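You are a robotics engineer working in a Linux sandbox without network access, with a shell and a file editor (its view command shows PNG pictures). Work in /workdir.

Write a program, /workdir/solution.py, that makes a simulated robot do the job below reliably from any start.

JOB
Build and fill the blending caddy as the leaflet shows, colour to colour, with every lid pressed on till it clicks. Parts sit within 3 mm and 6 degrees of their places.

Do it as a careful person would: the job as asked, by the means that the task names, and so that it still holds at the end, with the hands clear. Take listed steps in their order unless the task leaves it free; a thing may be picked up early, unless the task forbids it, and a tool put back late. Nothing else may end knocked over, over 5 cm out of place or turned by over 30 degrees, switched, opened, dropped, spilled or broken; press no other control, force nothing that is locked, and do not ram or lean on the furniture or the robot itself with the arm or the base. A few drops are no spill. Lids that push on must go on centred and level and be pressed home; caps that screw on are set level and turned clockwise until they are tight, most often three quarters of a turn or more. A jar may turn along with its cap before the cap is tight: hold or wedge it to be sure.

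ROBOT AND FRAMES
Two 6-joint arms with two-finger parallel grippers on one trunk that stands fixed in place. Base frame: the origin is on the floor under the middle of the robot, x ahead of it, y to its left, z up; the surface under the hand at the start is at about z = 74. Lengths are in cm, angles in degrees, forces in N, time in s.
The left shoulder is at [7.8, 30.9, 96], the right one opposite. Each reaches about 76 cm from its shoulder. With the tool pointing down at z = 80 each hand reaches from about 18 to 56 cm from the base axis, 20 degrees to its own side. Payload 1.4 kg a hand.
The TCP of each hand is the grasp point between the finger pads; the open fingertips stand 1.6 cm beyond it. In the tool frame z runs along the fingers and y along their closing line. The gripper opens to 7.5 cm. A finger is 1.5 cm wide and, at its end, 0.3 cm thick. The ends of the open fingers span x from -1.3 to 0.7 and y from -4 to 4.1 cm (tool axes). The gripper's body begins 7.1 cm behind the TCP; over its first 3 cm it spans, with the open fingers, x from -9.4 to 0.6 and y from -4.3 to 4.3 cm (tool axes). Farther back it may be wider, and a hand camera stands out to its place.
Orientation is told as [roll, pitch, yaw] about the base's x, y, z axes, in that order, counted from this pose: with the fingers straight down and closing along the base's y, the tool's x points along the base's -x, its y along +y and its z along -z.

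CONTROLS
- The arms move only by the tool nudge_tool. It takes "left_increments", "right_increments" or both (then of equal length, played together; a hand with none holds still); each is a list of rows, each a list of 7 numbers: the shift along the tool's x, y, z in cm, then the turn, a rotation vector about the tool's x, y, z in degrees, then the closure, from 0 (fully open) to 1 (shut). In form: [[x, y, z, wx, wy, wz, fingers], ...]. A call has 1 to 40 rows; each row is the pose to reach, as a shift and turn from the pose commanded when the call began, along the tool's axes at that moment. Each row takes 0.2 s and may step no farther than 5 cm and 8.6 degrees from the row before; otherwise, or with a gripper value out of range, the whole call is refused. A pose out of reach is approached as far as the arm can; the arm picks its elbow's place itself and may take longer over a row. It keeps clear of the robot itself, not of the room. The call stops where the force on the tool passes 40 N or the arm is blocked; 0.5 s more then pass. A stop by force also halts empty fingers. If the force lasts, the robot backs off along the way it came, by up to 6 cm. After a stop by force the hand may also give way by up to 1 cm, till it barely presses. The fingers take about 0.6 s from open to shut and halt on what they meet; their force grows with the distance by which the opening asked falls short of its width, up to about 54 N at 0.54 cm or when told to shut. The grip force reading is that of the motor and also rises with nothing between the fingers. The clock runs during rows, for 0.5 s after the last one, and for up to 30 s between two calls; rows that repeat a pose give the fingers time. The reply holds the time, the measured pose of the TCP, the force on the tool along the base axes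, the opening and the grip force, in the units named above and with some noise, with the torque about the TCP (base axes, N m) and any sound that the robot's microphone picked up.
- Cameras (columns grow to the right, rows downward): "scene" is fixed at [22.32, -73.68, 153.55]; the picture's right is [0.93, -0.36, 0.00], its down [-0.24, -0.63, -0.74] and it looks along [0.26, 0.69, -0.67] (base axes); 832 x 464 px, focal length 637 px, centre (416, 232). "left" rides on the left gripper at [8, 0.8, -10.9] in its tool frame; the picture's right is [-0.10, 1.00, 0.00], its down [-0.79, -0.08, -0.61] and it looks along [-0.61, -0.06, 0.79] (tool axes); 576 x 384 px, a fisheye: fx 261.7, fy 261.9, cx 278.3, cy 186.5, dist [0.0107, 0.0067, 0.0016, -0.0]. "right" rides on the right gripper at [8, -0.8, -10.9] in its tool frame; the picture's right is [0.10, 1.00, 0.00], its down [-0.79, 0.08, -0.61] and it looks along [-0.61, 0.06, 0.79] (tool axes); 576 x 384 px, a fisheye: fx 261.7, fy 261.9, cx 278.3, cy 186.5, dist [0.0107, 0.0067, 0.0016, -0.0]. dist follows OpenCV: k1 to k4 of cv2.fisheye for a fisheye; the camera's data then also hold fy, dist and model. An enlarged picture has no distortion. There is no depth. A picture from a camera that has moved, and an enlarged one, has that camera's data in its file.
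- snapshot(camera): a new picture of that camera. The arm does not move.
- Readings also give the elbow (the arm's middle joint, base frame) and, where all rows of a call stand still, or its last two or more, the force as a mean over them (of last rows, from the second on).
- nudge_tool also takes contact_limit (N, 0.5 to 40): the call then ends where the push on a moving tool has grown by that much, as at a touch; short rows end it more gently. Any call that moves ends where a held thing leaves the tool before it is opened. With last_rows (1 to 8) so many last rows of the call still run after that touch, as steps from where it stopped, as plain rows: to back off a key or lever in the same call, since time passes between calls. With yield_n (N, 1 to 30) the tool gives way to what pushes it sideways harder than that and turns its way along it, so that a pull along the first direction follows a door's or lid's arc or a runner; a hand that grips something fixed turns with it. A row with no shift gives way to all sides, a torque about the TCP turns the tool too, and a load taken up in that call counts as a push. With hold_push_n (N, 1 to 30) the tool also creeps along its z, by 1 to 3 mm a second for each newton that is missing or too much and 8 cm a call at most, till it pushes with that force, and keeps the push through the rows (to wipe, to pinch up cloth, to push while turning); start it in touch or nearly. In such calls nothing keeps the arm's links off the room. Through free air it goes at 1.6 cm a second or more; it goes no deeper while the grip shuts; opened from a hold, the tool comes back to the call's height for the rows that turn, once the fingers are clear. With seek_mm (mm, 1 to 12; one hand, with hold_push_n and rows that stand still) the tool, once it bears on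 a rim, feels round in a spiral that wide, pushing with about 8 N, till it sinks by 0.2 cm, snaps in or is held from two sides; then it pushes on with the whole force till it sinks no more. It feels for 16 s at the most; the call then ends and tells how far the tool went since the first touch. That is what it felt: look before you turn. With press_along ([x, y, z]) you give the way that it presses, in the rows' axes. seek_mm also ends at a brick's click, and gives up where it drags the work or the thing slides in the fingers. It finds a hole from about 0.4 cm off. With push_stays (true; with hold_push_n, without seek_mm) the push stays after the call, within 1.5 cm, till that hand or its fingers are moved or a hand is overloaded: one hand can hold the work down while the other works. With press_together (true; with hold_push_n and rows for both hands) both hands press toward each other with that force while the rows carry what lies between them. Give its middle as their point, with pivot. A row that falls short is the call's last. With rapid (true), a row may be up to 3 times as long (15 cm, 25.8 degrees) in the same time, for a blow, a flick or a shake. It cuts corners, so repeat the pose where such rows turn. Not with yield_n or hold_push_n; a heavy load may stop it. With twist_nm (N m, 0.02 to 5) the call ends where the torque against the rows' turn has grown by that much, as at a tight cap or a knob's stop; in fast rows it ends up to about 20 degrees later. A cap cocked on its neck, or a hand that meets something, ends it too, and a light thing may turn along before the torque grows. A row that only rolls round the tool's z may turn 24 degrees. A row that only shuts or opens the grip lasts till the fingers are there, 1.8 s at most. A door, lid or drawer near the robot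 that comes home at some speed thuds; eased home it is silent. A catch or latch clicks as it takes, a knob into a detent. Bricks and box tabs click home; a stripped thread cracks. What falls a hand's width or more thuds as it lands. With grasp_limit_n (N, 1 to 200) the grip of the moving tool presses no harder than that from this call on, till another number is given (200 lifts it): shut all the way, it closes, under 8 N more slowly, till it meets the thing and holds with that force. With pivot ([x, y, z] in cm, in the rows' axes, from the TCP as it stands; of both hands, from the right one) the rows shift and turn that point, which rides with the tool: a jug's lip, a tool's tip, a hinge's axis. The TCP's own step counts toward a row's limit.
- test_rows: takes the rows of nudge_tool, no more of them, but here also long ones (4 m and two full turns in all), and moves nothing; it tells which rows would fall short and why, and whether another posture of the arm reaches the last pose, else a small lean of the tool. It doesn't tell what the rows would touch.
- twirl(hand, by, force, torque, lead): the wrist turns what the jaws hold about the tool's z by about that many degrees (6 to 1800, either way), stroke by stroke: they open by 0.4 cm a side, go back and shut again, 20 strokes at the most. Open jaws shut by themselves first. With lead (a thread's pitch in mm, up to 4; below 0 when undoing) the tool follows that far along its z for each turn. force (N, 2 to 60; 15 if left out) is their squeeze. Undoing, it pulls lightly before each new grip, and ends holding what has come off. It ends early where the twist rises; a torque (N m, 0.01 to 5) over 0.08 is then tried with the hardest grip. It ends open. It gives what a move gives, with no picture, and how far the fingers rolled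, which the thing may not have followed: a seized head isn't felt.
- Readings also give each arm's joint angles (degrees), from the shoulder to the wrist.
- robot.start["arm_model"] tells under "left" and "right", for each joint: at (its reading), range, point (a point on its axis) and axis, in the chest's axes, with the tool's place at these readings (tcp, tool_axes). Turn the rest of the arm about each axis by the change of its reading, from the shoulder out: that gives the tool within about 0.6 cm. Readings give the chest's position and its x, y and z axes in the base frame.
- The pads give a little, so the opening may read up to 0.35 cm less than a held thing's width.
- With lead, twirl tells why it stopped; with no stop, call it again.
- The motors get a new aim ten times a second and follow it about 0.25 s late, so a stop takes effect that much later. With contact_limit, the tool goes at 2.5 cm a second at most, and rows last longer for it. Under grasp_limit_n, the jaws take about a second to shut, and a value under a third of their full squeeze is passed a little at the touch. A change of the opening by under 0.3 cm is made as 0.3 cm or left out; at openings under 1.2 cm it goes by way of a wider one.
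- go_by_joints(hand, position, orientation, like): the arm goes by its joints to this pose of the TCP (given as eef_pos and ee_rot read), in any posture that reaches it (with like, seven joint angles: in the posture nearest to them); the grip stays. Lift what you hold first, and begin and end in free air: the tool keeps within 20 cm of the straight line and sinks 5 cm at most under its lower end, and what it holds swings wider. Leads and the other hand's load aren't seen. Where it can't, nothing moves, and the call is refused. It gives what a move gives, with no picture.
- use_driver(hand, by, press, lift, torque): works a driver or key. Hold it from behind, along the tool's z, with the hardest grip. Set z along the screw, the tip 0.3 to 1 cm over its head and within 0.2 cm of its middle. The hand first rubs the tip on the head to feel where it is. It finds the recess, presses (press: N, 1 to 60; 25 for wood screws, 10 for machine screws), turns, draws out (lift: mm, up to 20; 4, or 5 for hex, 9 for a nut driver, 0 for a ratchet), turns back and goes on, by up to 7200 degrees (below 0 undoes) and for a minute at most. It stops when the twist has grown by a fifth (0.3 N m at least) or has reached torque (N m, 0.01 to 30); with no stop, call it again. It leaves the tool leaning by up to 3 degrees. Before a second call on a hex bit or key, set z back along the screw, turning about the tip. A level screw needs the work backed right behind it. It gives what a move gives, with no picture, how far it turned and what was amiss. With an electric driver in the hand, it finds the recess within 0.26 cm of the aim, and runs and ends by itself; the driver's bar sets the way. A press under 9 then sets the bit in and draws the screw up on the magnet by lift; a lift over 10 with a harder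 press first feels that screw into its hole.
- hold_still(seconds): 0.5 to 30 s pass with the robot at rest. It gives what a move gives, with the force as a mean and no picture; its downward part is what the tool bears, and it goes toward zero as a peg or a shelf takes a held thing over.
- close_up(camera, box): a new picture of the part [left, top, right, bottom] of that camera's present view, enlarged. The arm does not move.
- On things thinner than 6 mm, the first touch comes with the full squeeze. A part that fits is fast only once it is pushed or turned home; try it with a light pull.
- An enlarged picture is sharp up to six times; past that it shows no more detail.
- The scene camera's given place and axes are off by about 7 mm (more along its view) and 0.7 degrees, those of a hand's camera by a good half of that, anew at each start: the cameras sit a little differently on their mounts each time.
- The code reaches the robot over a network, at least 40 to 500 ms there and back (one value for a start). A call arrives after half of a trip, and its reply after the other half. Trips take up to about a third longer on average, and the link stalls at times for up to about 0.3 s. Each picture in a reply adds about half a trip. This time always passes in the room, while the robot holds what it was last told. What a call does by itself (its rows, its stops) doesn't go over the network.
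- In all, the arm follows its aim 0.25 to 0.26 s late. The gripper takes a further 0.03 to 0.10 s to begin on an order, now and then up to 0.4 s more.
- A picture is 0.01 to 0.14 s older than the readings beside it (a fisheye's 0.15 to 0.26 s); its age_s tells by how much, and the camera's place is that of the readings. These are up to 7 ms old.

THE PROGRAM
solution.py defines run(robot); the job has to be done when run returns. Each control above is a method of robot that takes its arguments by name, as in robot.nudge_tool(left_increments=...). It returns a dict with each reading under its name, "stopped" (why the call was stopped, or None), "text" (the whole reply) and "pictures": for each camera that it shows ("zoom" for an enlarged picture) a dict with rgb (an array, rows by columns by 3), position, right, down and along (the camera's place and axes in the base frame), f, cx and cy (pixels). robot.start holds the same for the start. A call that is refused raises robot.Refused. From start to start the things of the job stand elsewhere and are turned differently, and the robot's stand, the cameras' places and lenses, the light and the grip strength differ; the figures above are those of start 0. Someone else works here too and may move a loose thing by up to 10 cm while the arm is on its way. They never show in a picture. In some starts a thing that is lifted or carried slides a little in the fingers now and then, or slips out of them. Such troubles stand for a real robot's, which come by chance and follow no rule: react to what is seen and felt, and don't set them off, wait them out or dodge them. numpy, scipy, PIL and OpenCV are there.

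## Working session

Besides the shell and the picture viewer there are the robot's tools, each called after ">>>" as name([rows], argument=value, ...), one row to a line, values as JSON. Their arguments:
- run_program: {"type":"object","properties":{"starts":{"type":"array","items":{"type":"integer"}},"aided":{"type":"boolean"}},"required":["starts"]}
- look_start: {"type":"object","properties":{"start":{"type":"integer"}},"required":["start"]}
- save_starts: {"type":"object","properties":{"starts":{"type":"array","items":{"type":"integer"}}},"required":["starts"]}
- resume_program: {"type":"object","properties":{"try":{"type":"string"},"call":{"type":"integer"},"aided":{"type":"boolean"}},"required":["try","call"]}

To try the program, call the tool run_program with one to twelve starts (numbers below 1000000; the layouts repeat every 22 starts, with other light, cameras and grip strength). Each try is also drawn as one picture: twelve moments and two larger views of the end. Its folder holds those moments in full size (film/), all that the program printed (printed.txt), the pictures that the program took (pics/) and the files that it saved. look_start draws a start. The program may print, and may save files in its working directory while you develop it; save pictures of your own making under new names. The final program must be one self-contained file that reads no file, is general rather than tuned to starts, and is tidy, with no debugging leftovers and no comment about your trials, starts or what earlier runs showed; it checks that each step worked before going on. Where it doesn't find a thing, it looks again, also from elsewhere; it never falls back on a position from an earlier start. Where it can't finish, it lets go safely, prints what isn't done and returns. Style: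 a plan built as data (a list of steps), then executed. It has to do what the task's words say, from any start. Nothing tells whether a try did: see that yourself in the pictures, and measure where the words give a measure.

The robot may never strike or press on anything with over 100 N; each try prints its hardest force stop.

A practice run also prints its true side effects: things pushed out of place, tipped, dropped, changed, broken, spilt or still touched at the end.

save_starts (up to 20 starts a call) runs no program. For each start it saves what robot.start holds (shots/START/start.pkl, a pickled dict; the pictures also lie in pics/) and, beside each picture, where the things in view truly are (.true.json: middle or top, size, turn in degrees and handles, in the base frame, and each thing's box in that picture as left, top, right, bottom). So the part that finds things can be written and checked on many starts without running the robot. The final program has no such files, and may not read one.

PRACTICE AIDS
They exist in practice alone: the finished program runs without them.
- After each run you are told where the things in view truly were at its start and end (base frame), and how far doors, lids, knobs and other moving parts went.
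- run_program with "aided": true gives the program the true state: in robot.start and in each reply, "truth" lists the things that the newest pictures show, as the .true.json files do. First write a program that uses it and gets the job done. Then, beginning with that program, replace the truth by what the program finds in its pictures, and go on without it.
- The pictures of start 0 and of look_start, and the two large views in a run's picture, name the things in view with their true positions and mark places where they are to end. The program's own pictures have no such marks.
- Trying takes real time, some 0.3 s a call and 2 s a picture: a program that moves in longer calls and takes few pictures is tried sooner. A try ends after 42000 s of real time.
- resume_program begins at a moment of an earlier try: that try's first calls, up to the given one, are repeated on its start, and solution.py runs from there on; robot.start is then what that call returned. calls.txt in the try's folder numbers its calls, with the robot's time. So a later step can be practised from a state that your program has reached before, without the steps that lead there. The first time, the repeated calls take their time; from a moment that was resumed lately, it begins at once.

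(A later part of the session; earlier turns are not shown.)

View /workdir/runs/056_start119/film.png

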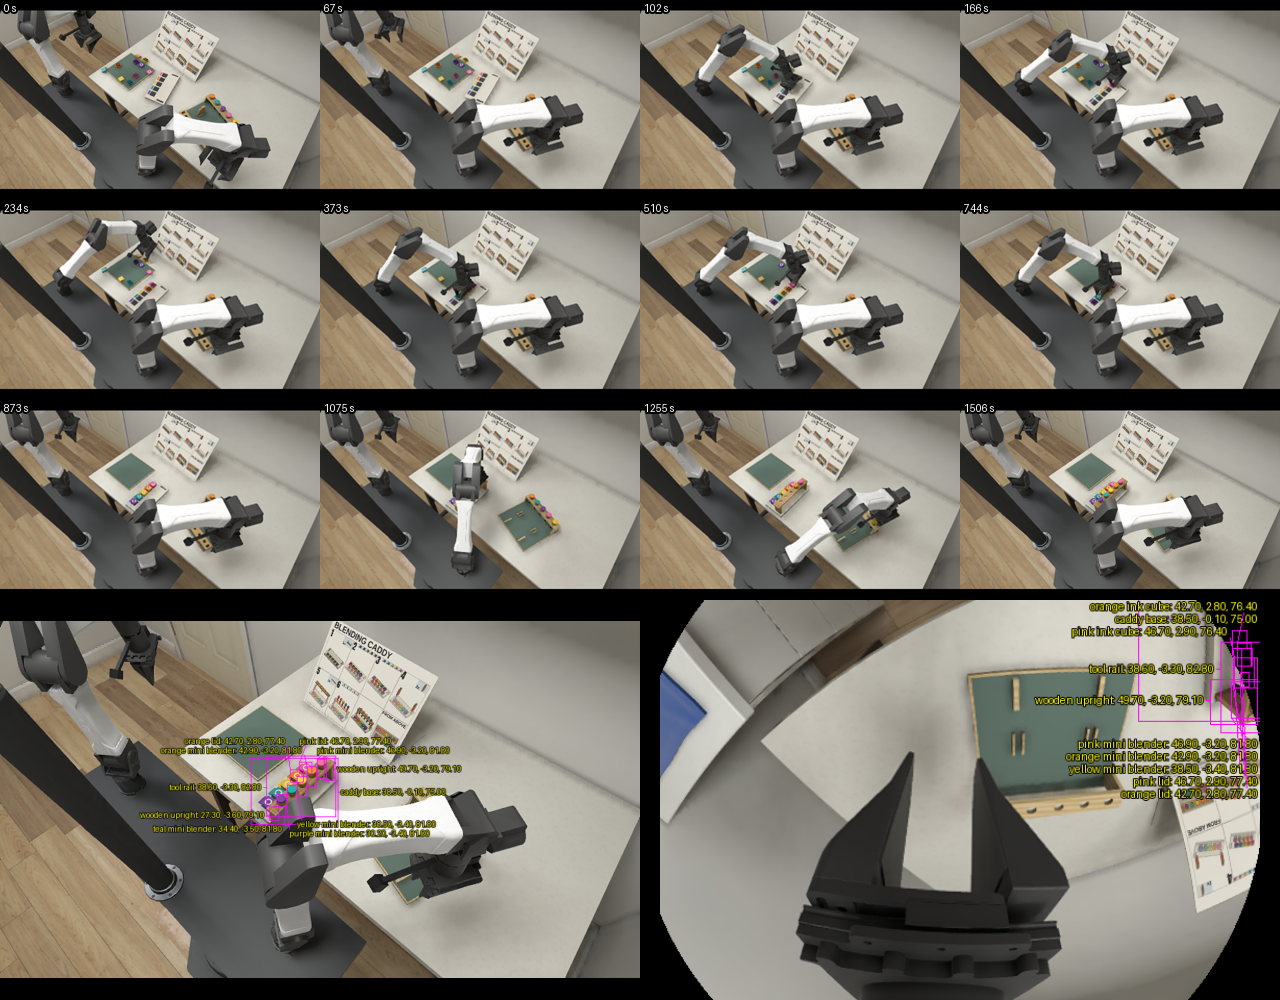

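>>> run_program(starts=[110,112,125,126,127,128,129,130,131,133,136,141])

```text
start 110: the program ran to its end; ended at 1706 s after 838 calls; force stops 0; side effects: none; picture: runs/057_start110/film.png
truly, at the start (base frame, cm): caddy base middle [52.0, 0.7, 75.0], turned -89.0 degrees; pink ink cube middle [50.4, 25.3, 75.9], turned 83.0 degrees; pink mini blender middle [56.5, -30.9, 80.0], turned -90.0 degrees; orange ink cube middle [41.2, 36.4, 75.9], turned 30.0 degrees; orange mini blender middle [56.5, -17.1, 80.0], turned -90.0 degrees; yellow ink cube middle [56.1, 32.3, 75.9], turned -114.0 degrees; yellow mini blender middle [56.5, -35.5, 80.0], turned -90.0 degrees; teal ink cube middle [37.5, 21.4, 75.9], turned -100.0 degrees; teal mini blender middle [56.5, -21.7, 80.0], turned -90.0 degrees; purple ink cube middle [47.5, 37.3, 75.9], turned 176.0 degrees; purple mini blender middle [56.5, -26.3, 80.0], turned -90.0 degrees; wooden upright middle [47.5, -20.3, 79.3], turned -90.0 degrees; wooden upright middle [47.5, -32.3, 79.3], turned -90.0 degrees; tool rail middle [39.2, -26.3, 76.2], turned -90.0 degrees; pink lid middle [52.8, 17.7, 75.4], turned 115.0 degrees; orange lid middle [43.3, 20.4, 75.4], turned 145.0 degrees
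truly, at the end (base frame, cm): caddy base middle [33.9, 1.5, 75.0], turned -86.0 degrees; pink ink cube middle [30.3, 9.6, 76.4], turned 94.0 degrees; pink mini blender middle [36.6, 10.3, 81.8], turned -67.0 degrees; orange ink cube middle [30.6, 5.5, 76.4], turned -86.0 degrees; orange mini blender middle [37.0, 6.1, 81.8], turned -55.0 degrees; yellow ink cube middle [31.0, 1.3, 76.4], turned -176.0 degrees; yellow mini blender middle [37.2, 1.9, 81.8], turned -26.0 degrees; teal ink cube middle [31.3, -3.0, 76.4], turned -176.0 degrees; teal mini blender middle [37.6, -2.2, 81.8], turned -41.0 degrees; purple ink cube middle [31.7, -7.2, 76.4], turned 94.0 degrees; purple mini blender middle [37.8, -6.6, 81.8], turned -77.0 degrees; wooden upright middle [36.4, 12.9, 79.1], turned -86.0 degrees; wooden upright middle [38.0, -9.4, 79.1], turned -86.0 degrees; tool rail middle [37.2, 1.8, 82.8], turned -86.0 degrees; pink lid middle [30.3, 9.6, 77.4], turned 94.0 degrees; orange lid middle [30.6, 5.5, 77.4], turned 94.0 degrees
Trying to hang the pink blender in the rail: the pink blender cannot be set in as it is held.
Done: the caddy is built and filled.

start 112: the program ran to its end; ended at 1666 s after 903 calls; force stops 0; side effects: none; picture: runs/057_start112/film.png
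truly, at the start (base frame, cm): caddy base middle [51.7, 4.9, 75.0], turned -158.0 degrees; pink ink cube middle [35.0, 21.9, 75.5], turned -57.0 degrees; pink mini blender middle [57.5, -27.4, 80.0], turned -96.0 degrees; orange ink cube middle [50.6, 44.6, 75.9], turned -141.0 degrees; orange mini blender middle [59.0, -13.7, 80.0], turned -96.0 degrees; yellow ink cube middle [55.9, 34.1, 75.9], turned -177.0 degrees; yellow mini blender middle [57.0, -32.0, 80.0], turned -96.0 degrees; teal ink cube middle [43.1, 47.0, 75.9], turned -129.0 degrees; teal mini blender middle [58.5, -18.3, 80.0], turned -96.0 degrees; purple ink cube middle [45.0, 36.5, 75.9], turned 147.0 degrees; purple mini blender middle [58.0, -22.8, 80.0], turned -96.0 degrees; wooden upright middle [49.7, -15.9, 79.3], turned -96.0 degrees; wooden upright middle [48.4, -27.8, 79.3], turned -96.0 degrees; tool rail middle [40.8, -21.0, 76.2], turned -96.0 degrees; pink lid middle [56.0, 26.3, 75.4], turned -95.0 degrees; orange lid middle [43.5, 25.4, 75.4], turned -59.0 degrees
truly, at the end (base frame, cm): caddy base middle [38.9, 1.3, 75.0], turned -178.0 degrees; pink ink cube middle [47.1, 4.6, 76.4], turned -178.0 degrees; pink mini blender middle [47.6, -1.5, 81.8], turned -74.0 degrees; orange ink cube middle [43.0, 4.4, 76.4], turned -178.0 degrees; orange mini blender middle [43.4, -1.6, 81.8], turned -76.0 degrees; yellow ink cube middle [38.8, 4.2, 76.4], turned -178.0 degrees; yellow mini blender middle [39.2, -1.8, 81.8], turned -60.0 degrees; teal ink cube middle [34.7, 4.0, 76.4], turned 92.0 degrees; teal mini blender middle [35.0, -2.0, 81.8], turned -69.0 degrees; purple ink cube middle [30.4, 3.9, 76.4], turned 92.0 degrees; purple mini blender middle [30.8, -2.2, 81.8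], turned -83.0 degrees; wooden upright middle [50.3, -1.5, 79.1], turned -178.0 degrees; wooden upright middle [27.9, -2.4, 79.1], turned 2.0 degrees; tool rail middle [39.1, -1.9, 82.8], turned -178.0 degrees; pink lid middle [47.1, 4.6, 77.4], turned -87.0 degrees; orange lid middle [43.0, 4.4, 77.4], turned -88.0 degrees
Trying to hang the purple blender in the rail: stopped in row 6 (right hand): the held thing left the tool; the commanded pose is now the measured one.
Done: the caddy is built and filled.

start 125: the program ran to its end; ended at 1763 s after 773 calls; force stops 0; side effects: none; picture: runs/057_start125/film.png
truly, at the start (base frame, cm): caddy base middle [46.4, 6.8, 75.0], turned -85.0 degrees; pink ink cube middle [43.1, 31.8, 75.9], turned -82.0 degrees; pink mini blender middle [51.4, -25.6, 80.0], turned -91.0 degrees; orange ink cube middle [35.6, 38.3, 75.9], turned 68.0 degrees; orange mini blender middle [51.6, -11.8, 80.0], turned -91.0 degrees; yellow ink cube middle [51.8, 32.4, 75.9], turned -30.0 degrees; yellow mini blender middle [51.3, -30.2, 80.0], turned -91.0 degrees; teal ink cube middle [38.4, 25.1, 75.9], turned 4.0 degrees; teal mini blender middle [51.5, -16.4, 80.0], turned -91.0 degrees; purple ink cube middle [29.1, 42.5, 75.6], turned 46.0 degrees; purple mini blender middle [51.4, -21.0, 80.0], turned -91.0 degrees; wooden upright middle [42.6, -14.8, 79.3], turned -91.0 degrees; wooden upright middle [42.3, -26.8, 79.3], turned -91.0 degrees; tool rail middle [34.1, -20.6, 76.2], turned -91.0 degrees; pink lid middle [53.9, 24.3, 75.4], turned -147.0 degrees; orange lid middle [43.5, 25.8, 75.4], turned -83.0 degrees
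truly, at the end (base frame, cm): caddy base middle [28.4, 6.2, 75.0], turned -86.0 degrees; pink ink cube middle [24.9, 14.4, 76.4], turned -86.0 degrees; pink mini blender middle [31.1, 15.0, 81.8], turned -28.0 degrees; orange ink cube middle [25.1, 10.2, 76.4], turned 4.0 degrees; orange mini blender middle [31.5, 10.8, 81.8], turned -67.0 degrees; yellow ink cube middle [25.5, 6.0, 76.4], turned -85.0 degrees; yellow mini blender middle [31.6, 6.7, 81.8], turned -38.0 degrees; teal ink cube middle [25.7, 1.8, 76.4], turned -86.0 degrees; teal mini blender middle [32.0, 2.3, 81.8], turned -57.0 degrees; purple ink cube middle [26.1, -2.3, 76.4], turned 4.0 degrees; purple mini blender middle [32.2, -1.9, 81.8], turned -87.0 degrees; wooden upright middle [32.5, -4.7, 79.1], turned -86.0 degrees; wooden upright middle [30.8, 17.7, 79.1], turned -86.0 degrees; tool rail middle [31.7, 6.5, 82.8], turned -86.0 degrees; pink lid middle [24.9, 14.4, 77.4], turned -176.0 degrees; orange lid middle [25.1, 10.2, 77.4], turned -176.0 degrees
Done: the caddy is built and filled.

start 126: the program ran to its end; ended at 1537 s after 793 calls; force stops 0; side effects: none; picture: runs/057_start126/film.png
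truly, at the start (base frame, cm): caddy base middle [50.9, 5.5, 75.0], turned 38.0 degrees; pink ink cube middle [59.3, 32.4, 75.9], turned -48.0 degrees; pink mini blender middle [56.9, -31.5, 80.0], turned -106.0 degrees; orange ink cube middle [36.2, 40.1, 75.7], turned 133.0 degrees; orange mini blender middle [60.6, -18.2, 80.0], turned -106.0 degrees; yellow ink cube middle [57.5, 38.8, 75.9], turned -82.0 degrees; yellow mini blender middle [55.7, -35.9, 80.0], turned -106.0 degrees; teal ink cube middle [50.1, 32.2, 75.9], turned -4.0 degrees; teal mini blender middle [59.4, -22.6, 80.0], turned -106.0 degrees; purple ink cube middle [42.2, 36.6, 75.9], turned -174.0 degrees; purple mini blender middle [58.1, -27.1, 80.0], turned -106.0 degrees; wooden upright middle [51.1, -18.9, 79.3], turned -106.0 degrees; wooden upright middle [47.9, -30.4, 79.3], turned -106.0 degrees; tool rail middle [41.5, -22.4, 76.2], turned -106.0 degrees; pink lid middle [58.7, 26.8, 75.4], turned -89.0 degrees; orange lid middle [50.7, 26.1, 75.4], turned -81.0 degrees
truly, at the end (base frame, cm): caddy base middle [38.2, 0.3, 75.0], turned 56.0 degrees; pink ink cube middle [36.0, -8.3, 76.4], turned -124.0 degrees; pink mini blender middle [30.9, -4.7, 81.8], turned -74.0 degrees; orange ink cube middle [38.2, -4.8, 76.4], turned 146.0 degrees; orange mini blender middle [33.1, -1.3, 81.8], turned -81.0 degrees; yellow ink cube middle [40.7, -1.4, 76.4], turned -124.0 degrees; yellow mini blender middle [35.6, 2.1, 81.8], turned -50.0 degrees; teal mini blender middle [38.0, 5.7, 81.8], turned -59.0 degrees; purple ink cube middle [45.4, 5.5, 76.4], turned -124.0 degrees; purple mini blender middle [40.4, 9.2, 81.8], turned -43.0 degrees; wooden upright middle [29.2, -7.1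, 79.1], turned -124.0 degrees; wooden upright middle [41.8, 11.4, 79.1], turned -124.0 degrees; tool rail middle [35.6, 2.2, 82.8], turned -124.0 degrees; pink lid middle [36.0, -8.3, 77.4], turned -123.0 degrees; orange lid middle [38.2, -4.8, 77.4], turned 146.0 degrees; yellow lid middle [40.7, -1.4, 77.4], turned 146.0 degrees
Done: the caddy is built and filled.

start 127: the program ran to its end; ended at 1661 s after 800 calls; force stops 0; side effects: none; picture: runs/057_start127/film.png
truly, at the start (base frame, cm): caddy base middle [50.7, 10.7, 75.0], turned -159.0 degrees; pink ink cube middle [39.1, 26.6, 75.9], turned -6.0 degrees; pink mini blender middle [57.2, -29.4, 80.0], turned -98.0 degrees; orange ink cube middle [33.6, 41.5, 75.0], turned 109.0 degrees; orange mini blender middle [59.3, -15.8, 80.0], turned -98.0 degrees; yellow ink cube middle [61.1, 37.2, 75.7], turned -60.0 degrees; yellow mini blender middle [56.6, -34.0, 80.0], turned -98.0 degrees; teal ink cube middle [37.8, 32.3, 75.9], turned 92.0 degrees; teal mini blender middle [58.6, -20.3, 80.0], turned -98.0 degrees; purple ink cube middle [50.7, 38.3, 75.9], turned -81.0 degrees; purple mini blender middle [57.9, -24.9, 80.0], turned -98.0 degrees; wooden upright middle [49.9, -17.6, 79.3], turned -98.0 degrees; wooden upright middle [48.1, -29.5, 79.3], turned -98.0 degrees; tool rail middle [40.8, -22.4, 76.2], turned -98.0 degrees; pink lid middle [58.9, 25.1, 75.4], turned 54.0 degrees; orange lid middle [36.2, 48.2, 75.1], turned -43.0 degrees
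truly, at the end (base frame, cm): caddy base middle [38.3, 0.5, 75.0], turned -178.0 degrees; pink ink cube middle [46.5, 3.7, 76.4], turned 2.0 degrees; pink mini blender middle [46.8, -2.3, 81.8], turned -74.0 degrees; orange ink cube middle [42.4, 3.5, 76.4], turned 92.0 degrees; orange mini blender middle [42.7, -2.5, 81.8], turned -95.0 degrees; yellow ink cube middle [38.2, 3.3, 76.4], turned -88.0 degrees; yellow mini blender middle [38.5, -2.6, 81.8], turned -72.0 degrees; teal ink cube middle [34.0, 3.2, 76.4], turned 2.0 degrees; teal mini blender middle [34.3, -2.8, 81.8], turned -66.0 degrees; purple ink cube middle [29.8, 3.0, 76.4], turned -177.0 degrees; purple mini blender middle [30.1, -3.0, 81.8], turned -79.0 degrees; wooden upright middle [49.6, -2.3, 79.1], turned -178.0 degrees; wooden upright middle [27.2, -3.3, 79.1], turned 2.0 degrees; tool rail middle [38.5, -2.7, 82.8], turned -178.0 degrees; pink lid middle [46.5, 3.7, 77.4], turned 92.0 degrees; orange lid middle [42.4, 3.5, 77.4], turned -177.0 degrees
Done: the caddy is built and filled.

start 128: the program ran to its end; ended at 1684 s after 791 calls; force stops 0; side effects: none; picture: runs/057_start128/film.png
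truly, at the start (base frame, cm): caddy base middle [54.8, 12.6, 75.0], turned -91.0 degrees; pink ink cube middle [48.0, 37.3, 75.9], turned -86.0 degrees; pink mini blender middle [57.3, -22.4, 80.0], turned -97.0 degrees; orange ink cube middle [53.2, 48.9, 75.9], turned -108.0 degrees; orange mini blender middle [59.0, -8.7, 80.0], turned -97.0 degrees; yellow ink cube middle [56.0, 43.3, 75.9], turned -88.0 degrees; yellow mini blender middle [56.7, -26.9, 80.0], turned -97.0 degrees; teal ink cube middle [35.0, 28.5, 75.6], turned 90.0 degrees; teal mini blender middle [58.4, -13.2, 80.0], turned -97.0 degrees; purple ink cube middle [48.0, 43.3, 75.9], turned -83.0 degrees; purple mini blender middle [57.8, -17.8, 80.0], turned -97.0 degrees; wooden upright middle [49.7, -10.7, 79.3], turned -97.0 degrees; wooden upright middle [48.1, -22.6, 79.3], turned -97.0 degrees; tool rail middle [40.7, -15.6, 76.2], turned -97.0 degrees; pink lid middle [60.7, 29.1, 75.1], turned -1.0 degrees; orange lid middle [48.0, 31.3, 75.4], turned -87.0 degrees
truly, at the end (base frame, cm): caddy base middle [35.6, 11.5, 75.0], turned -80.0 degrees; pink ink cube middle [31.3, 19.2, 76.4], turned -80.0 degrees; pink mini blender middle [37.4, 20.5, 81.8], turned -36.0 degrees; orange ink cube middle [32.0, 15.1, 76.4], turned -80.0 degrees; orange mini blender middle [38.2, 16.4, 81.8], turned -74.0 degrees; yellow ink cube middle [32.7, 11.0, 76.4], turned -80.0 degrees; yellow mini blender middle [39.0, 12.2, 81.8], turned -49.0 degrees; teal ink cube middle [33.4, 6.8, 76.4], turned 10.0 degrees; teal mini blender middle [39.6, 8.2, 81.8], turned -57.0 degrees; purple ink cube middle [34.1, 2.7, 76.4], turned -170.0 degrees; purple mini blender middle [40.4, 3.9, 81.8],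 turned -81.0 degrees; wooden upright middle [40.8, 1.1, 79.1], turned -80.0 degrees; wooden upright middle [36.9, 23.1, 79.1], turned -80.0 degrees; tool rail middle [38.9, 12.2, 82.8], turned -80.0 degrees; pink lid middle [31.3, 19.2, 77.4], turned -80.0 degrees; orange lid middle [32.0, 15.1, 77.4], turned -170.0 degrees
Done: the caddy is built and filled.

start 129: the program ran to its end; ended at 513 s after 268 calls; force stops 0; side effects: none; picture: runs/057_start129/film.png
truly, at the start (base frame, cm): caddy base middle [43.1, 2.0, 75.0], turned -98.0 degrees; pink ink cube middle [35.7, 27.4, 75.9], turned 59.0 degrees; pink mini blender middle [46.2, -34.9, 80.0], turned -102.0 degrees; orange ink cube middle [22.8, 33.0, 75.0], turned -53.0 degrees; orange mini blender middle [49.1, -21.4, 80.0], turned -102.0 degrees; yellow ink cube middle [51.2, 35.0, 75.6], turned -94.0 degrees; yellow mini blender middle [45.2, -39.4, 80.0], turned -102.0 degrees; teal ink cube middle [38.7, 42.6, 75.9], turned -98.0 degrees; teal mini blender middle [48.1, -25.9, 80.0], turned -102.0 degrees; purple ink cube middle [35.8, 36.6, 75.9], turned 49.0 degrees; purple mini blender middle [47.1, -30.4, 80.0], turned -102.0 degrees; wooden upright middle [39.6, -22.6, 79.3], turned -102.0 degrees; wooden upright middle [37.1, -34.4, 79.3], turned -102.0 degrees; tool rail middle [30.2, -26.8, 76.2], turned -102.0 degrees; pink lid middle [49.4, 19.8, 75.4], turned 144.0 degrees; orange lid middle [31.8, 42.5, 75.4], turned -139.0 degrees
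truly, at the end (base frame, cm): caddy base middle [31.7, 1.7, 75.0], turned -83.0 degrees; pink ink cube middle [27.7, 9.7, 76.4], turned 7.0 degrees; pink mini blender middle [46.2, -34.9, 80.0], turned -102.0 degrees; orange ink cube middle [22.8, 33.0, 75.0], turned -53.0 degrees; orange mini blender middle [49.1, -21.4, 80.0], turned -102.0 degrees; yellow ink cube middle [51.2, 35.0, 75.6], turned -94.0 degrees; yellow mini blender middle [45.2, -39.4, 80.0], turned -102.0 degrees; teal ink cube middle [38.7, 42.6, 75.9], turned -98.0 degrees; teal mini blender middle [48.1, -25.9, 80.0], turned -102.0 degrees; purple ink cube middle [35.8, 36.6, 75.9], turned 49.0 degrees; purple mini blender middle [47.1, -30.4, 80.0], turned -102.0 degrees; wooden upright middle [39.6, -22.6, 79.3], turned -102.0 degrees; wooden upright middle [37.1, -34.4, 79.3], turned -102.0 degrees; tool rail middle [30.2, -26.8, 76.2], turned -102.0 degrees; pink lid middle [49.4, 19.8, 75.4], turned 144.0 degrees; orange lid middle [31.8, 42.5, 75.4], turned -139.0 degrees
Trying to set the orange ink cube in its pocket: the orange cube seems to lie differently at each look.
Trying to set the orange ink cube in its pocket: the orange cube seems to lie differently at each look.
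Trying to set the orange ink cube in its pocket: the orange cube seems to lie differently at each look.
Trying to set the orange ink cube in its pocket: the orange cube seems to lie differently at each look.
Trying to set the orange ink cube in its pocket: the orange cube seems to lie differently at each look.
Trying to set the orange ink cube in its pocket: the orange cube seems to lie differently at each look.
Trying to set the orange ink cube in its pocket: the orange cube seems to lie differently at each look.
Trying to set the orange ink cube in its pocket: the orange cube seems to lie differently at each look.
Trying to set the orange ink cube in its pocket: the orange cube seems to lie differently at each look.
Trying to set the orange ink cube in its pocket: the orange cube seems to lie differently at each look.
Trying to set the orange ink cube in its pocket: the orange cube seems to lie differently at each look.
Trying to set the orange ink cube in its pocket: the orange cube seems to lie differently at each look.
Not done: set the orange ink cube in its pocket; set the yellow ink cube in its pocket; set the teal ink cube in its pocket; set the purple ink cube in its pocket; press the pink lid on; press the orange lid on; press the yellow lid on; press the teal lid on; press the purple lid on; stand the first upright in its slot; stand the second upright in its slot; look the lids and uprights over; lay the rail on the uprights; hang the pink blender in the rail; hang the orange blender in the rail; hang the yellow blender in the rail; hang the teal blender in the rail; hang the purple blender in the rail; look the caddy over

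start 130: the program ran to its end; ended at 1451 s after 803 calls; force stops 0; side effects: none; picture: runs/057_start130/film.png
truly, at the start (base frame, cm): caddy base middle [47.7, 10.6, 75.0], turned -91.0 degrees; pink ink cube middle [43.0, 37.3, 75.9], turned -86.0 degrees; pink mini blender middle [51.5, -20.9, 80.0], turned -90.0 degrees; orange ink cube middle [31.2, 49.8, 75.9], turned 148.0 degrees; orange mini blender middle [51.5, -7.1, 80.0], turned -90.0 degrees; yellow ink cube middle [43.3, 50.4, 75.9], turned 145.0 degrees; yellow mini blender middle [51.5, -25.5, 80.0], turned -90.0 degrees; teal ink cube middle [29.6, 28.9, 75.5], turned 176.0 degrees; teal mini blender middle [51.5, -11.7, 80.0], turned -90.0 degrees; purple ink cube middle [43.0, 43.3, 75.9], turned -83.0 degrees; purple mini blender middle [51.5, -16.3, 80.0], turned -90.0 degrees; wooden upright middle [42.5, -10.3, 79.3], turned -90.0 degrees; wooden upright middle [42.5, -22.3, 79.3], turned -90.0 degrees; tool rail middle [34.2, -16.3, 76.2], turned -90.0 degrees; pink lid middle [55.3, 31.4, 75.4], turned 61.0 degrees; orange lid middle [48.5, 30.1, 75.4], turned -41.0 degrees
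truly, at the end (base frame, cm): caddy base middle [30.6, 11.1, 75.0], turned -86.0 degrees; pink ink cube middle [27.2, 19.3, 76.4], turned -86.0 degrees; pink mini blender middle [33.4, 19.9, 81.8], turned -11.0 degrees; orange ink cube middle [27.4, 15.2, 76.4], turned 93.0 degrees; orange mini blender middle [33.7, 15.7, 81.8], turned -49.0 degrees; yellow ink cube middle [27.7, 11.0, 76.4], turned 4.0 degrees; yellow mini blender middle [33.9, 11.4, 81.8], turned -56.0 degrees; teal ink cube middle [27.9, 6.8, 76.4], turned -176.0 degrees; teal mini blender middle [34.2, 7.1, 81.8], turned -43.0 degrees; purple ink cube middle [28.2, 2.5, 76.4], turned -177.0 degrees; purple mini blender middle [34.5, 3.0, 81.8], turned -71.0 degrees; wooden upright middle [33.2, 22.5, 79.1], turned -86.0 degrees; wooden upright middle [34.6, 0.2, 79.1], turned -87.0 degrees; tool rail middle [33.9, 11.4, 82.8], turned -87.0 degrees; pink lid middle [27.2, 19.3, 77.4], turned 4.0 degrees; orange lid middle [27.4, 15.2, 77.4], turned -86.0 degrees
Done: the caddy is built and filled.

start 131: the program ran to its end; ended at 1622 s after 824 calls; force stops 0; side effects: none; picture: runs/057_start131/film.png
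truly, at the start (base frame, cm): caddy base middle [44.8, 9.8, 75.0], turned 8.0 degrees; pink ink cube middle [54.3, 48.5, 75.9], turned 167.0 degrees; pink mini blender middle [52.3, -27.0, 80.0], turned -97.0 degrees; orange ink cube middle [24.9, 44.5, 75.0], turned 102.0 degrees; orange mini blender middle [54.1, -13.3, 80.0], turned -97.0 degrees; yellow ink cube middle [52.0, 30.3, 75.9], turned 21.0 degrees; yellow mini blender middle [51.7, -31.6, 80.0], turned -97.0 degrees; teal ink cube middle [35.0, 31.3, 75.9], turned -93.0 degrees; teal mini blender middle [53.5, -17.9, 80.0], turned -97.0 degrees; purple ink cube middle [42.5, 46.3, 75.9], turned 20.0 degrees; purple mini blender middle [52.9, -22.5, 80.0], turned -97.0 degrees; wooden upright middle [44.7, -15.4, 79.3], turned -97.0 degrees; wooden upright middle [43.2, -27.3, 79.3], turned -97.0 degrees; tool rail middle [35.7, -20.3, 76.2], turned -97.0 degrees; pink lid middle [32.8, 53.5, 75.2], turned -73.0 degrees; orange lid middle [45.1, 32.2, 75.4], turned -16.0 degrees
truly, at the end (base frame, cm): caddy base middle [36.6, 2.3, 75.0], turned -10.0 degrees; pink ink cube middle [27.8, 0.9, 76.4], turned 80.0 degrees; pink mini blender middle [29.0, 7.2, 81.8], turned -31.0 degrees; orange ink cube middle [32.0, 0.1, 76.4], turned -10.0 degrees; orange mini blender middle [33.1, 6.4, 81.8], turned -83.0 degrees; yellow ink cube middle [36.1, -0.6, 76.4], turned -10.0 degrees; yellow mini blender middle [37.3, 5.7, 81.8], turned -53.0 degrees; teal ink cube middle [40.2, -1.4, 76.4], turned -100.0 degrees; teal mini blender middle [41.5, 4.9, 81.8], turned -84.0 degrees; purple ink cube middle [44.4, -2.2, 76.4], turned -10.0 degrees; purple mini blender middle [45.4, 4.1, 81.8], turned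 -63.0 degrees; wooden upright middle [48.2, 3.5, 79.1], turned -10.0 degrees; wooden upright middle [26.2, 7.6, 79.1], turned -10.0 degrees; tool rail middle [37.3, 5.6, 82.8], turned 170.0 degrees; pink lid middle [27.8, 0.9, 77.4], turned 169.0 degrees; orange lid middle [32.0, 0.1, 77.4], turned -10.0 degrees
Trying to hang the pink blender in the rail: stopped in row 9 (right hand): the held thing left the tool; the commanded pose is now the measured one.
Done: the caddy is built and filled.

start 133: the program ran to its end; ended at 1692 s after 780 calls; force stops 0; side effects: none; picture: runs/057_start133/film.png
truly, at the start (base frame, cm): caddy base middle [50.0, 13.1, 75.0], turned -160.0 degrees; pink ink cube middle [46.7, 37.0, 75.9], turned 12.0 degrees; pink mini blender middle [57.5, -19.5, 80.0], turned -99.0 degrees; orange ink cube middle [50.0, 43.6, 75.9], turned -133.0 degrees; orange mini blender middle [59.7, -5.9, 80.0], turned -99.0 degrees; yellow ink cube middle [60.9, 42.0, 75.9], turned -110.0 degrees; yellow mini blender middle [56.7, -24.1, 80.0], turned -99.0 degrees; teal ink cube middle [41.9, 30.7, 75.9], turned -14.0 degrees; teal mini blender middle [59.0, -10.5, 80.0], turned -99.0 degrees; purple ink cube middle [39.7, 39.6, 75.9], turned -75.0 degrees; purple mini blender middle [58.2, -15.0, 80.0], turned -99.0 degrees; wooden upright middle [50.3, -7.6, 79.3], turned -99.0 degrees; wooden upright middle [48.4, -19.4, 79.3], turned -99.0 degrees; tool rail middle [41.2, -12.2, 76.2], turned -99.0 degrees; pink lid middle [56.7, 31.0, 75.4], turned -97.0 degrees; orange lid middle [58.7, 47.7, 75.4], turned 96.0 degrees
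truly, at the end (base frame, cm): caddy base middle [39.0, 9.3, 75.0], turned -177.0 degrees; pink ink cube middle [47.3, 12.6, 76.4], turned 3.0 degrees; pink mini blender middle [47.8, 6.6, 81.8], turned -73.0 degrees; orange ink cube middle [43.1, 12.5, 76.4], turned -177.0 degrees; orange mini blender middle [43.6, 6.4, 81.8], turned -82.0 degrees; yellow ink cube middle [38.9, 12.1, 76.4], turned -87.0 degrees; yellow mini blender middle [39.4, 6.2, 81.8], turned -51.0 degrees; teal ink cube middle [34.8, 11.9, 76.4], turned 3.0 degrees; teal mini blender middle [35.2, 6.0, 81.8], turned -81.0 degrees; purple ink cube middle [30.6, 11.7, 76.4], turned -87.0 degrees; purple mini blender middle [30.9, 5.6, 81.8], turned -58.0 degrees; wooden upright middle [28.0, 5.5, 79.1], turned 3.0 degrees; wooden upright middle [50.4, 6.6, 79.1], turned -177.0 degrees; tool rail middle [39.3, 6.1, 82.8], turned -177.0 degrees; pink lid middle [47.3, 12.6, 77.4], turned -87.0 degrees; orange lid middle [43.1, 12.5, 77.4], turned 93.0 degrees
Done: the caddy is built and filled.

start 136: the program ran to its end; ended at 1556 s after 881 calls; force stops 0; side effects: none; picture: runs/057_start136/film.png
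truly, at the start (base frame, cm): caddy base middle [49.6, -3.8, 75.0], turned -97.0 degrees; pink ink cube middle [51.5, 36.9, 75.9], turned -68.0 degrees; pink mini blender middle [57.3, -43.5, 80.0], turned -97.0 degrees; orange ink cube middle [38.5, 29.6, 75.9], turned -10.0 degrees; orange mini blender middle [59.1, -29.8, 80.0], turned -97.0 degrees; yellow ink cube middle [41.9, 15.4, 75.9], turned -113.0 degrees; yellow mini blender middle [56.7, -48.1, 80.0], turned -97.0 degrees; teal ink cube middle [44.5, 35.4, 75.9], turned -163.0 degrees; teal mini blender middle [58.5, -34.4, 80.0], turned -97.0 degrees; purple ink cube middle [34.5, 23.9, 75.5], turned 18.0 degrees; purple mini blender middle [57.9, -39.0, 80.0], turned -97.0 degrees; wooden upright middle [49.7, -31.9, 79.3], turned -97.0 degrees; wooden upright middle [48.2, -43.8, 79.3], turned -97.0 degrees; tool rail middle [40.7, -36.7, 76.2], turned -97.0 degrees; pink lid middle [54.1, 15.1, 75.4], turned -130.0 degrees; orange lid middle [37.0, 38.0, 75.1], turned 106.0 degrees
truly, at the end (base frame, cm): caddy base middle [32.9, -3.4, 75.0], turned -91.0 degrees; pink ink cube middle [30.1, 5.0, 76.4], turned -91.0 degrees; pink mini blender middle [36.5, 5.0, 81.8], turned -5.0 degrees; orange ink cube middle [30.1, 0.9, 76.4], turned -91.0 degrees; orange mini blender middle [36.3, 0.8, 81.8], turned -56.0 degrees; yellow ink cube middle [30.0, -3.4, 76.4], turned 179.0 degrees; yellow mini blender middle [36.3, -3.5, 81.8], turned -51.0 degrees; teal ink cube middle [29.9, -7.6, 76.4], turned 89.0 degrees; teal mini blender middle [36.1, -7.7, 81.8], turned -76.0 degrees; purple ink cube middle [29.9, -11.8, 76.4], turned -1.0 degrees; purple mini blender middle [36.2, -11.9, 81.8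], turned -66.0 degrees; wooden upright middle [36.1, -14.7, 79.1], turned -91.0 degrees; wooden upright middle [36.4, 7.7, 79.1], turned -91.0 degrees; tool rail middle [36.3, -3.4, 82.8], turned 89.0 degrees; pink lid middle [30.1, 5.0, 77.4], turned -1.0 degrees; orange lid middle [30.1, 0.9, 77.4], turned -91.0 degrees
Done: the caddy is built and filled.

start 141: the program ran to its end; ended at 1472 s after 854 calls; force stops 0; side effects: none; picture: runs/057_start141/film.png
truly, at the start (base frame, cm): caddy base middle [50.9, -1.8, 75.0], turned -165.0 degrees; pink ink cube middle [45.4, 17.3, 75.9], turned 2.0 degrees; pink mini blender middle [54.9, -44.0, 80.0], turned -109.0 degrees; orange ink cube middle [43.8, 33.2, 75.9], turned -23.0 degrees; orange mini blender middle [59.4, -31.0, 80.0], turned -109.0 degrees; yellow ink cube middle [60.1, 23.0, 75.5], turned -93.0 degrees; yellow mini blender middle [53.4, -48.4, 80.0], turned -109.0 degrees; teal ink cube middle [38.5, 16.0, 75.9], turned -95.0 degrees; teal mini blender middle [57.9, -35.3, 80.0], turned -109.0 degrees; purple ink cube middle [54.3, 26.4, 75.9], turned 83.0 degrees; purple mini blender middle [56.4, -39.7, 80.0], turned -109.0 degrees; wooden upright middle [49.8, -31.1, 79.3], turned -109.0 degrees; wooden upright middle [45.9, -42.5, 79.3], turned -109.0 degrees; tool rail middle [40.0, -34.1, 76.2], turned -109.0 degrees; pink lid middle [53.7, 12.9, 75.4], turned 172.0 degrees; orange lid middle [59.7, 29.9, 75.2], turned -91.0 degrees
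truly, at the end (base frame, cm): caddy base middle [38.7, -0.1, 75.0], turned 179.0 degrees; pink ink cube middle [47.2, 2.6, 76.4], turned -1.0 degrees; pink mini blender middle [47.1, -3.4, 81.8], turned -43.0 degrees; orange ink cube middle [43.0, 2.7, 76.4], turned -1.0 degrees; orange mini blender middle [42.9, -3.3, 81.8], turned -56.0 degrees; yellow ink cube middle [38.7, 2.8, 76.4], turned -91.0 degrees; yellow mini blender middle [38.7, -3.4, 81.8], turned -50.0 degrees; teal ink cube middle [34.5, 2.9, 76.4], turned -91.0 degrees; teal mini blender middle [34.4, -3.2, 81.8], turned -57.0 degrees; purple ink cube middle [30.4, 2.9, 76.4], turned 89.0 degrees; purple mini blender middle [30.3, -3.2, 81.8], turned -20.0 degrees; wooden upright middle [49.9, -3.6, 79.1], turned 179.0 degrees; wooden upright middle [27.5, -3.1, 79.1], turned -1.0 degrees; tool rail middle [38.7, -3.3, 82.8], turned 179.0 degrees; pink lid middle [47.2, 2.6, 77.4], turned 179.0 degrees; orange lid middle [43.0, 2.7, 77.4], turned -90.0 degrees
Trying to set the purple ink cube in its pocket: the purple cube cannot be set in as it is held.
Done: the caddy is built and filled.
```

```bash
cd /workdir/dev && cat seq.py; ls ../runs/057_start129/pics/*zoom.png | wc -l; python seq.py 057_start129 16 40; cat ../src/70_planner.py
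```

```text
import sys,glob,cv2,numpy as np,os
d,k0,k1=sys.argv[1],int(sys.argv[2]),int(sys.argv[3]); size=int(sys.argv[4]) if len(sys.argv)>4 else 225
d=f'/workdir/runs/{d}'
C=[(int(l.split()[0]),float(l.split()[1])) for l in open(d+'/calls.txt') if 'close_up' in l]
fs=sorted(glob.glob(d+'/pics/*zoom*.png'),key=lambda p:int(os.path.basename(p).split('_')[0]))
ims=[]
for k,(f,(n,t)) in list(enumerate(zip(fs,C)))[k0:k1]:
    im=cv2.resize(cv2.imread(f),(size,size),interpolation=cv2.INTER_AREA); cv2.putText(im,f'{k} p{os.path.basename(f)[:-9]} {t:.0f}s',(4,16),0,.5,(0,255,255),2); ims.append(im)
k=1800//size
while len(ims)%k: ims.append(ims[0]*0)
cv2.imwrite('/workdir/dev/t2.png',np.vstack([np.hstack(ims[j:j+k]) for j in range(0,len(ims),k)])); print(len(fs),len(C))
68
68 68
# ---------------------------------------------------------------- planning

CHANCE = np.random.default_rng(0)


@dataclass
class Grip:
    """A way to take a thing: the tool's pose in the thing's frame, and the gap before and after closing."""
    arm: Arm
    G: np.ndarray
    width: float
    opening: float
    cost: float
    out: np.ndarray = None  # the direction from which the hand comes and in which it leaves
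    direct: bool = True     # the thing goes to its seat without being laid down on the way


@dataclass
class Place:
    T: np.ndarray
    cost: float


def cost_of(option):
    return option.cost


def turns_of(kind):
    return [pose(rot(Z * 2 * math.pi * k / kind.turns)) for k in range(kind.turns)]


def nearest_turn(kind, T, like):
    """Of the poses that look the same as T, the one that is nearest to another."""
    return min((T @ turn for turn in turns_of(kind)), key=lambda U: norm(between(U, like)[3:]))


def depth_of(tool, part):
    """How far the fingertips reach below the top of a part."""
    return apply(part.T, part.shape.points)[:, 2].max() - apply(tool, FINGERTIP)[:, 2].min()


class Planner:
    """Judges poses and paths of a hand among the things that are there.

    Its margins grow with care; whim adds chance to its costs, so that a new try need not repeat a failed one.
    """

    def __init__(self, scene, without=(), care=1.0, whim=0.0):
        self.scene, self.ground, self.things = scene, scene.ground(), scene.things(without)
        self.care, self.whim = care, whim

    @staticmethod
    def leeway(arm, q, gap):
        """How far a posture keeps from the joints' stops and from the trunk, in usual margins."""
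        hand = apply(chain(arm.root, q)[0], hand_shape(gap).points)
        return min(slack(q) / rad(3), (clearance(hand, TRUNK) + 0.3) / 0.6)

    def reaches(self, arm, q, gap):
        return slack(q) > 0 and self.leeway(arm, q, gap) > self.care

    def strain(self, arm, T, gap, lift):
        """How awkward it is to stand at T with this opening and to rise from there."""
        gap, postures = round(gap, 1), [arm.joints(T), arm.joints(raised(T, lift))]
        if not all(self.reaches(arm, q, gap) for q in postures):
            return math.inf
        hand = hand_shape(gap)
        clear = min(room(self.ground, hand, T) + 0.4, room(self.things, hand, T) + 0.3)
        if clear < 0.3 * self.care:
            return math.inf
        return (0.4 * (rad(12) / min(map(slack, postures))) ** 2 + (0.45 / clear) ** 3 + 0.2 * postures[0][5] ** 2
                + (tilt_of(T @ pose(DOWN)) / rad(25)) ** 2 + self.whim * CHANCE.random())

    def grips(self, arm, part, lying):
        """The ways in which a hand can take a part that is lying at this pose."""
        for hold, turn in itertools.product(part.kind.pinches, turns_of(part.kind)):
            across = (lying @ turn)[:3, :3] @ hold.across
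            if abs(across[2]) > 0.6:
                continue
            ahead = unit(np.cross(across, Z))
            frame = pose(np.c_[ahead, across, np.cross(ahead, across)], apply(lying @ turn, hold.middle))
            for pitch in rad(np.arange(-60, 61, 5)):
                grip = self.grip_at(arm, part, hold, frame, pitch)
                if grip.cost < math.inf:
                    yield replace(grip, G=inv(lying) @ grip.G)

    def grip_at(self, arm, part, hold, frame, pitch):
        """The best depth and opening for one pinch and one lean of the hand; its G is the pose in the room."""
        best = Grip(arm, None, hold.width, 0, math.inf)
        for higher, spare in itertools.product((0, 0.25, 0.35 * hold.bite), (1.4, 0.9, 0.6)):
            T, opening = frame @ pinch(Z * (higher - hold.bite / 2), 0, pitch, hold.bite - higher), hold.width + spare
            if slack(arm.joints(T)) < 0:
                break
            cost = hold.cost + 0.4 / spare + 4 * higher
            cost += sum(40 * math.exp(-norm(between(T, U) * (0.5, 0.5, 3, 2, 2, 2))) for U in part.fumbles)
            if cost + 0.3 < best.cost:
                strain = self.strain(arm, T, opening, part.kind.entry + 2.5)
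                cost += strain if strain < math.inf else 15 + self.strain(arm, T, opening, 0)
                best = min(best, Grip(arm, T, hold.width, opening, cost), key=cost_of)
        return best

    def way_out(self, part, grip):
        """Straight up, or else back along the fingers, if the hand and the part can leave that way."""
        T, gap = part.T @ grip.G, round(grip.opening, 1)
        hanging = part.kind is BLENDER and tilt_of(part.T) < 0.5
        movers = ((hand_shape(gap), T), (part.shape, part.T))
        for out, length in ((Z, part.kind.entry + 2.5), (-T[:3, 2], 6))[:1 if hanging else 2]:
            rooms = np.array([[room(self.things, shape, shift(out * k) @ U) for shape, U in movers] for k in range(7)])
            free = part.middle[2] > LEVELS[-1] - 1 or (rooms > np.minimum(rooms[0], 0) - 0.25).all()
            if free and self.reaches(grip.arm, grip.arm.joints(shift(out * length) @ T), gap):
                return out
        return None

    def setting(self, arm, part, G, width):
        """The easiest way round in which a part held by G goes to its seat, in the base's frame."""
        options, lift = [], 0.25 * (part.kind is CUBE)
        grazing = max(0, 0.6 - unit(apply(G, arm.camera[:3, 3]) - part.centre)[2]) * (part.kind in (CUBE, LID))
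        for turn in turns_of(part.kind):
            seat = self.scene.seat_of(part) @ turn
            T = raised(self.scene.base.T @ seat, lift) @ G
            options.append(Place(seat, self.strain(arm, T, width + 0.5, part.kind.entry + 2) + 40 * grazing ** 2))
        return min(options, key=cost_of)

    def staging(self, arm, part, G, width):
        """The easiest pose, as nearly upright as may be, in which a part held by G is laid on the table."""
        best = Place(None, math.inf)
        for (rest, berths), turn in itertools.product(self.berths(part), turns_of(part.kind)):
            drop = max(0, 0.1 - apply(rest @ turn @ G, hand_shape(round(width, 1)).points)[:, 2].min())
            if drop > 0.9 / self.care or tilt_of(rest @ turn @ G @ pose(DOWN)) > rad(65):
                continue
            for berth in itertools.takewhile(lambda berth: berth.cost + 10 * drop + 2 < best.cost, berths):
                strain = self.strain(arm, raised(berth.T @ turn @ G, drop + 0.1), width + 0.6, 3)
                best = min(best, Place(berth.T @ turn, berth.cost + 10 * drop + strain), key=cost_of)
        return best

    @functools.lru_cache(1)
    def berths(self, part):
        """For each way of resting, the places where there is room for a part, the best first.

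        On its side it is righted most easily when its top does not point away from the robot.
        As a last resort, a held part is put down just as it hangs in the hand.
        """
        seat, clearings, result = (self.scene.base.T @ part.seat)[:3, 3], self.scene.clearings(part), []
        rests = [(rest, 60 * (part.kind is BLENDER and tilt_of(rest) < 1.2)) for rest in part.rests()]
        if isinstance(part.carrier, Arm):
            rests.append((part.resting(DOWN @ part.local[:3, :3]), 200))
        for rest, risk in rests:
            tilt, places = tilt_of(rest), []
            for (spot, depth), yaw in itertools.product(clearings, range(0, 360, 30)):
                T = flat(*spot, rad(yaw)) @ rest
                if depth[tuple(cell_of(apply(T, part.shape.points)).T)].min() > 0.8:
                    cost = tilt * (35 + 20 * max(0, T[0, 2] + 0.1) + 10 * CHANCE.random()) + risk
                    places.append(Place(T, cost + 0.1 * norm(spot - seat)))
            result.append((rest, sorted(places, key=cost_of)))
        return result

    def best_grip(self, arms, part):
        """The grip that takes a part most easily to its seat or to where it can be taken anew, if there is one.

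        A part that was seen too deep in what bears it is reckoned to lie higher.
        """
        best, least = None, math.inf
        for higher in (0, 0.4, 0.8):
            lying = raised(part.T, higher)
            grips = sorted((grip for arm in arms for grip in self.grips(arm, part, lying)), key=cost_of)
            for direct, detour in ((True, 0), (False, 8 * (1 + part.regrips) ** 2)):
                sequel, known = self.setting if direct else self.staging, {}
                for grip in itertools.takewhile(lambda grip: grip.cost + detour < least, grips):
                    alike = (grip.arm.side, grip.width, *np.round(grip.G[2], 1))
                    if alike not in known:
                        known[alike] = detour + sequel(grip.arm, part, grip.G, grip.width).cost
                    out = self.way_out(part, grip) if grip.cost + known[alike] < least else None
                    if out is not None:
                        best, least = replace(grip, out=out, direct=direct), grip.cost + known[alike]
            if best:
                break
        return best

    def pull(self, arms, part):
        """For a part that is hard to grip: an arm, a pose of its shut fingers on it, and a pull to a freer spot."""
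        below, line = self.scene.below(part), part.middle + np.outer(np.arange(0, 5, 0.05), Z)
        top = line[part.touches(line, part.T)][-1] - 0.25 * Z
        least, pulls = min(0, room(below, part.shape, part.T)) - 0.1, []
        for length, bearing in itertools.product((2.5, 5), range(0, 360, 40)):
            pull = rot(Z * rad(bearing)) @ X * length
            free = all(room(below, part.shape, shift(pull * t) @ part.T) > least for t in (0.25, 0.5, 0.75, 1))
            if free and top[2] < TABLE + 6 and self.scene.table[tuple(cell_of(top + 1.5 * pull))]:
                costs = sorted(grip.cost for arm in arms for grip in self.grips(arm, part, shift(pull) @ part.T))
                pulls += [(sum(costs[:5]) + 50 * max(0, 5 - len(costs)), pull)] if costs else []
        for _, pull in sorted(pulls, key=lambda option: option[0]):
            options = []
            for arm, yaw, pitch in itertools.product(arms, range(0, 360, 20), range(-60, 61, 10)):
                T = pinch(top + 0.6 * unit(pull), rad(yaw), rad(pitch), 0)
                options.append((self.strain(arm, T, 0, 0.8) + self.strain(arm, shift(pull) @ T, 0, 2), arm, T))
            cost, arm, T = min(options, key=lambda option: option[0])
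            if cost < math.inf:
                return arm, T, pull
        raise Trouble(f"there is no way to take the {part.name}")

    def vantages(self, arms, point):
        """Postures in which a hand's camera looks down on a point, the easiest first and each from another side."""
        options, eyes = [], []
        for arm, yaw, pitch, height in itertools.product(arms, range(0, 360, 30), range(-45, 31, 15), (13, 18)):
            T = pinch(np.r_[point[:2], TABLE + 1], rad(yaw), rad(pitch), 0) @ shift(-Z * height)
            if room(self.things, hand_shape(OPEN), T) > 2.5:
                options.append((self.strain(arm, T, OPEN, 0) + 0.1 * height, arm, T))
        for cost, arm, T in sorted(options, key=lambda option: option[0]):
            eye = apply(T, arm.camera[:3, 3])
            if cost < math.inf and all(norm(eye - other) > 11 for other in eyes):
                eyes.append(eye)
                yield arm, arm.joints(T)

    def way(self, arm, goal, load=None):
        """The postures of the lowest clear way to a goal posture."""
        gap = round(max(arm.gap, OPEN * (1 - arm.closure)), 1)
        moving = joined([(hand_shape(gap), np.eye(4))] + ([(load.shape, load.local)] if load else []))
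        fixed = joined([(self.ground, np.eye(4)), (self.things, np.eye(4))])

        def over(q, height):
            T, out = raised(arm.pose_at(q), max(0, height - arm.pose_at(q)[2, 3])), rot(Z * q[0]) @ X
            tries = (arm.joints(shift(out * k) @ T) for k in sorted(range(-12, 9), key=abs))
            return next((p for p in tries if self.reaches(arm, p, gap)), q)

        def clear(q):
            """Near its ends, a way need not be much freer than they are."""
            T = arm.pose_at(q)
            need = min(2, *[end - 0.2 * abs(end) - 0.1 + 0.4 * norm(between(T, U)[:2]) for end, U in ends])
            return self.leeway(arm, q, gap) > tightest and room(fixed, moving, T) > need

        ends = [(room(fixed, moving, T), T) for T in (arm.T, arm.pose_at(goal))]
        tightest = min(self.care, *[self.leeway(arm, q, gap) - 0.5 for q in (arm.q, goal)])
        lowest = min(arm.T[2, 3], arm.pose_at(goal)[2, 3])
        for rise, roundabout in itertools.product((0, 1.5, 3, 5, 7.5, 10, 13, 17, 22), (0, 1)):
            way = [arm.q, over(arm.q, lowest + rise), over(goal, lowest + rise), goal]
            if roundabout:
                middle = arm.pose_at((way[1] + way[2]) / 2)
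                way.insert(2, over(arm.joints(shift((5, 0, 0)) @ middle), lowest + rise))
            legs = [(a, b) for a, b in zip(way, way[1:]) if norm(b - a) > 1e-3]
            if all(clear(q) for a, b in legs for q in arm.ramp(a, b, 1.5)):
                return [b for _, b in legs] or [goal]
        raise Trouble("there is no clear way for the arm")


def way_for_base(scene, roots, heading):
    """Poses along which to slide the base, keeping about its heading, until each arm reaches its share with ease."""
    depth = scene.vacant(scene.bare)
    rim = np.vstack([np.linspace(a, b, 14) for a, b, _ in Shape().sides((0, 0, 0), np.array((25.2, 13)))])
    shares = (np.array([(x, POCKET_ROW, 0) for x in (-2 * PITCH, 2 * PITCH)]),
              np.array([(x, SLOT_ROW, 0) for x in (-SLOT_X, SLOT_X)]))
    start = np.r_[scene.base.T[:2, 3], yaw_of(scene.base.T)]

    def lay(points, places):
        c, s = np.cos(places[..., 2:]), np.sin(places[..., 2:])
        return np.stack([places[..., :1] + c * points[:, 0] - s * points[:, 1],
                         places[..., 1:2] + s * points[:, 0] + c * points[:, 1]], -1)

    def along(moves, count):
        t = np.linspace(0, 1, count + 1)[1:, None]
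        return start + np.concatenate([moves[:, None, :3] * t, moves[:, None, :3] + moves[:, None, 3:] * t], 1)

    def cost(moves):
        places = along(moves, 8)
        cells = cell_of(lay(rim, places))
        squeezed = np.maximum(0, np.linspace(0.2, 2, 16) - depth[cells[..., 0], cells[..., 1]].min(2))
        total = 30 * (squeezed ** 2).sum(1) + 0.5 * norm(moves.reshape(-1, 2, 3) * (1, 1, 25), axis=2).sum(1)
        total += 20 * np.maximum(0, deg(np.abs(wrap(places[:, -1, 2] - heading))) - 20)
        for points, root in zip(shares, roots):
            points = lay(points, places[:, -1])
            total += (np.maximum(0, norm(points - root[:2], axis=2) - 45) ** 2).sum(1)
            total += (np.maximum(0, 28 - points[..., 0]) ** 2).sum(1)
        return total

    random, sigma = np.random.default_rng(0), np.array([8, 4, 0.15] * 2)
    moves = np.vstack([np.zeros(6), random.normal((-6, 0, 0) * 2, sigma, (2500, 6))])
    for size in (0.4, 0.2, 0.1, 0.05):
        best = moves[np.argsort(cost(moves))[:20]]
        moves = np.vstack([best, np.repeat(best, 40, 0) + size * sigma * random.normal(size=(800, 6))])
    if cost(np.zeros((1, 6)))[0] < 1.3 * cost(best[:1])[0] + 40:
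        return []
    return [flat(x, y, BASE_TOP, yaw) for x, y, yaw in along(best[:1], 6)[0]]
```

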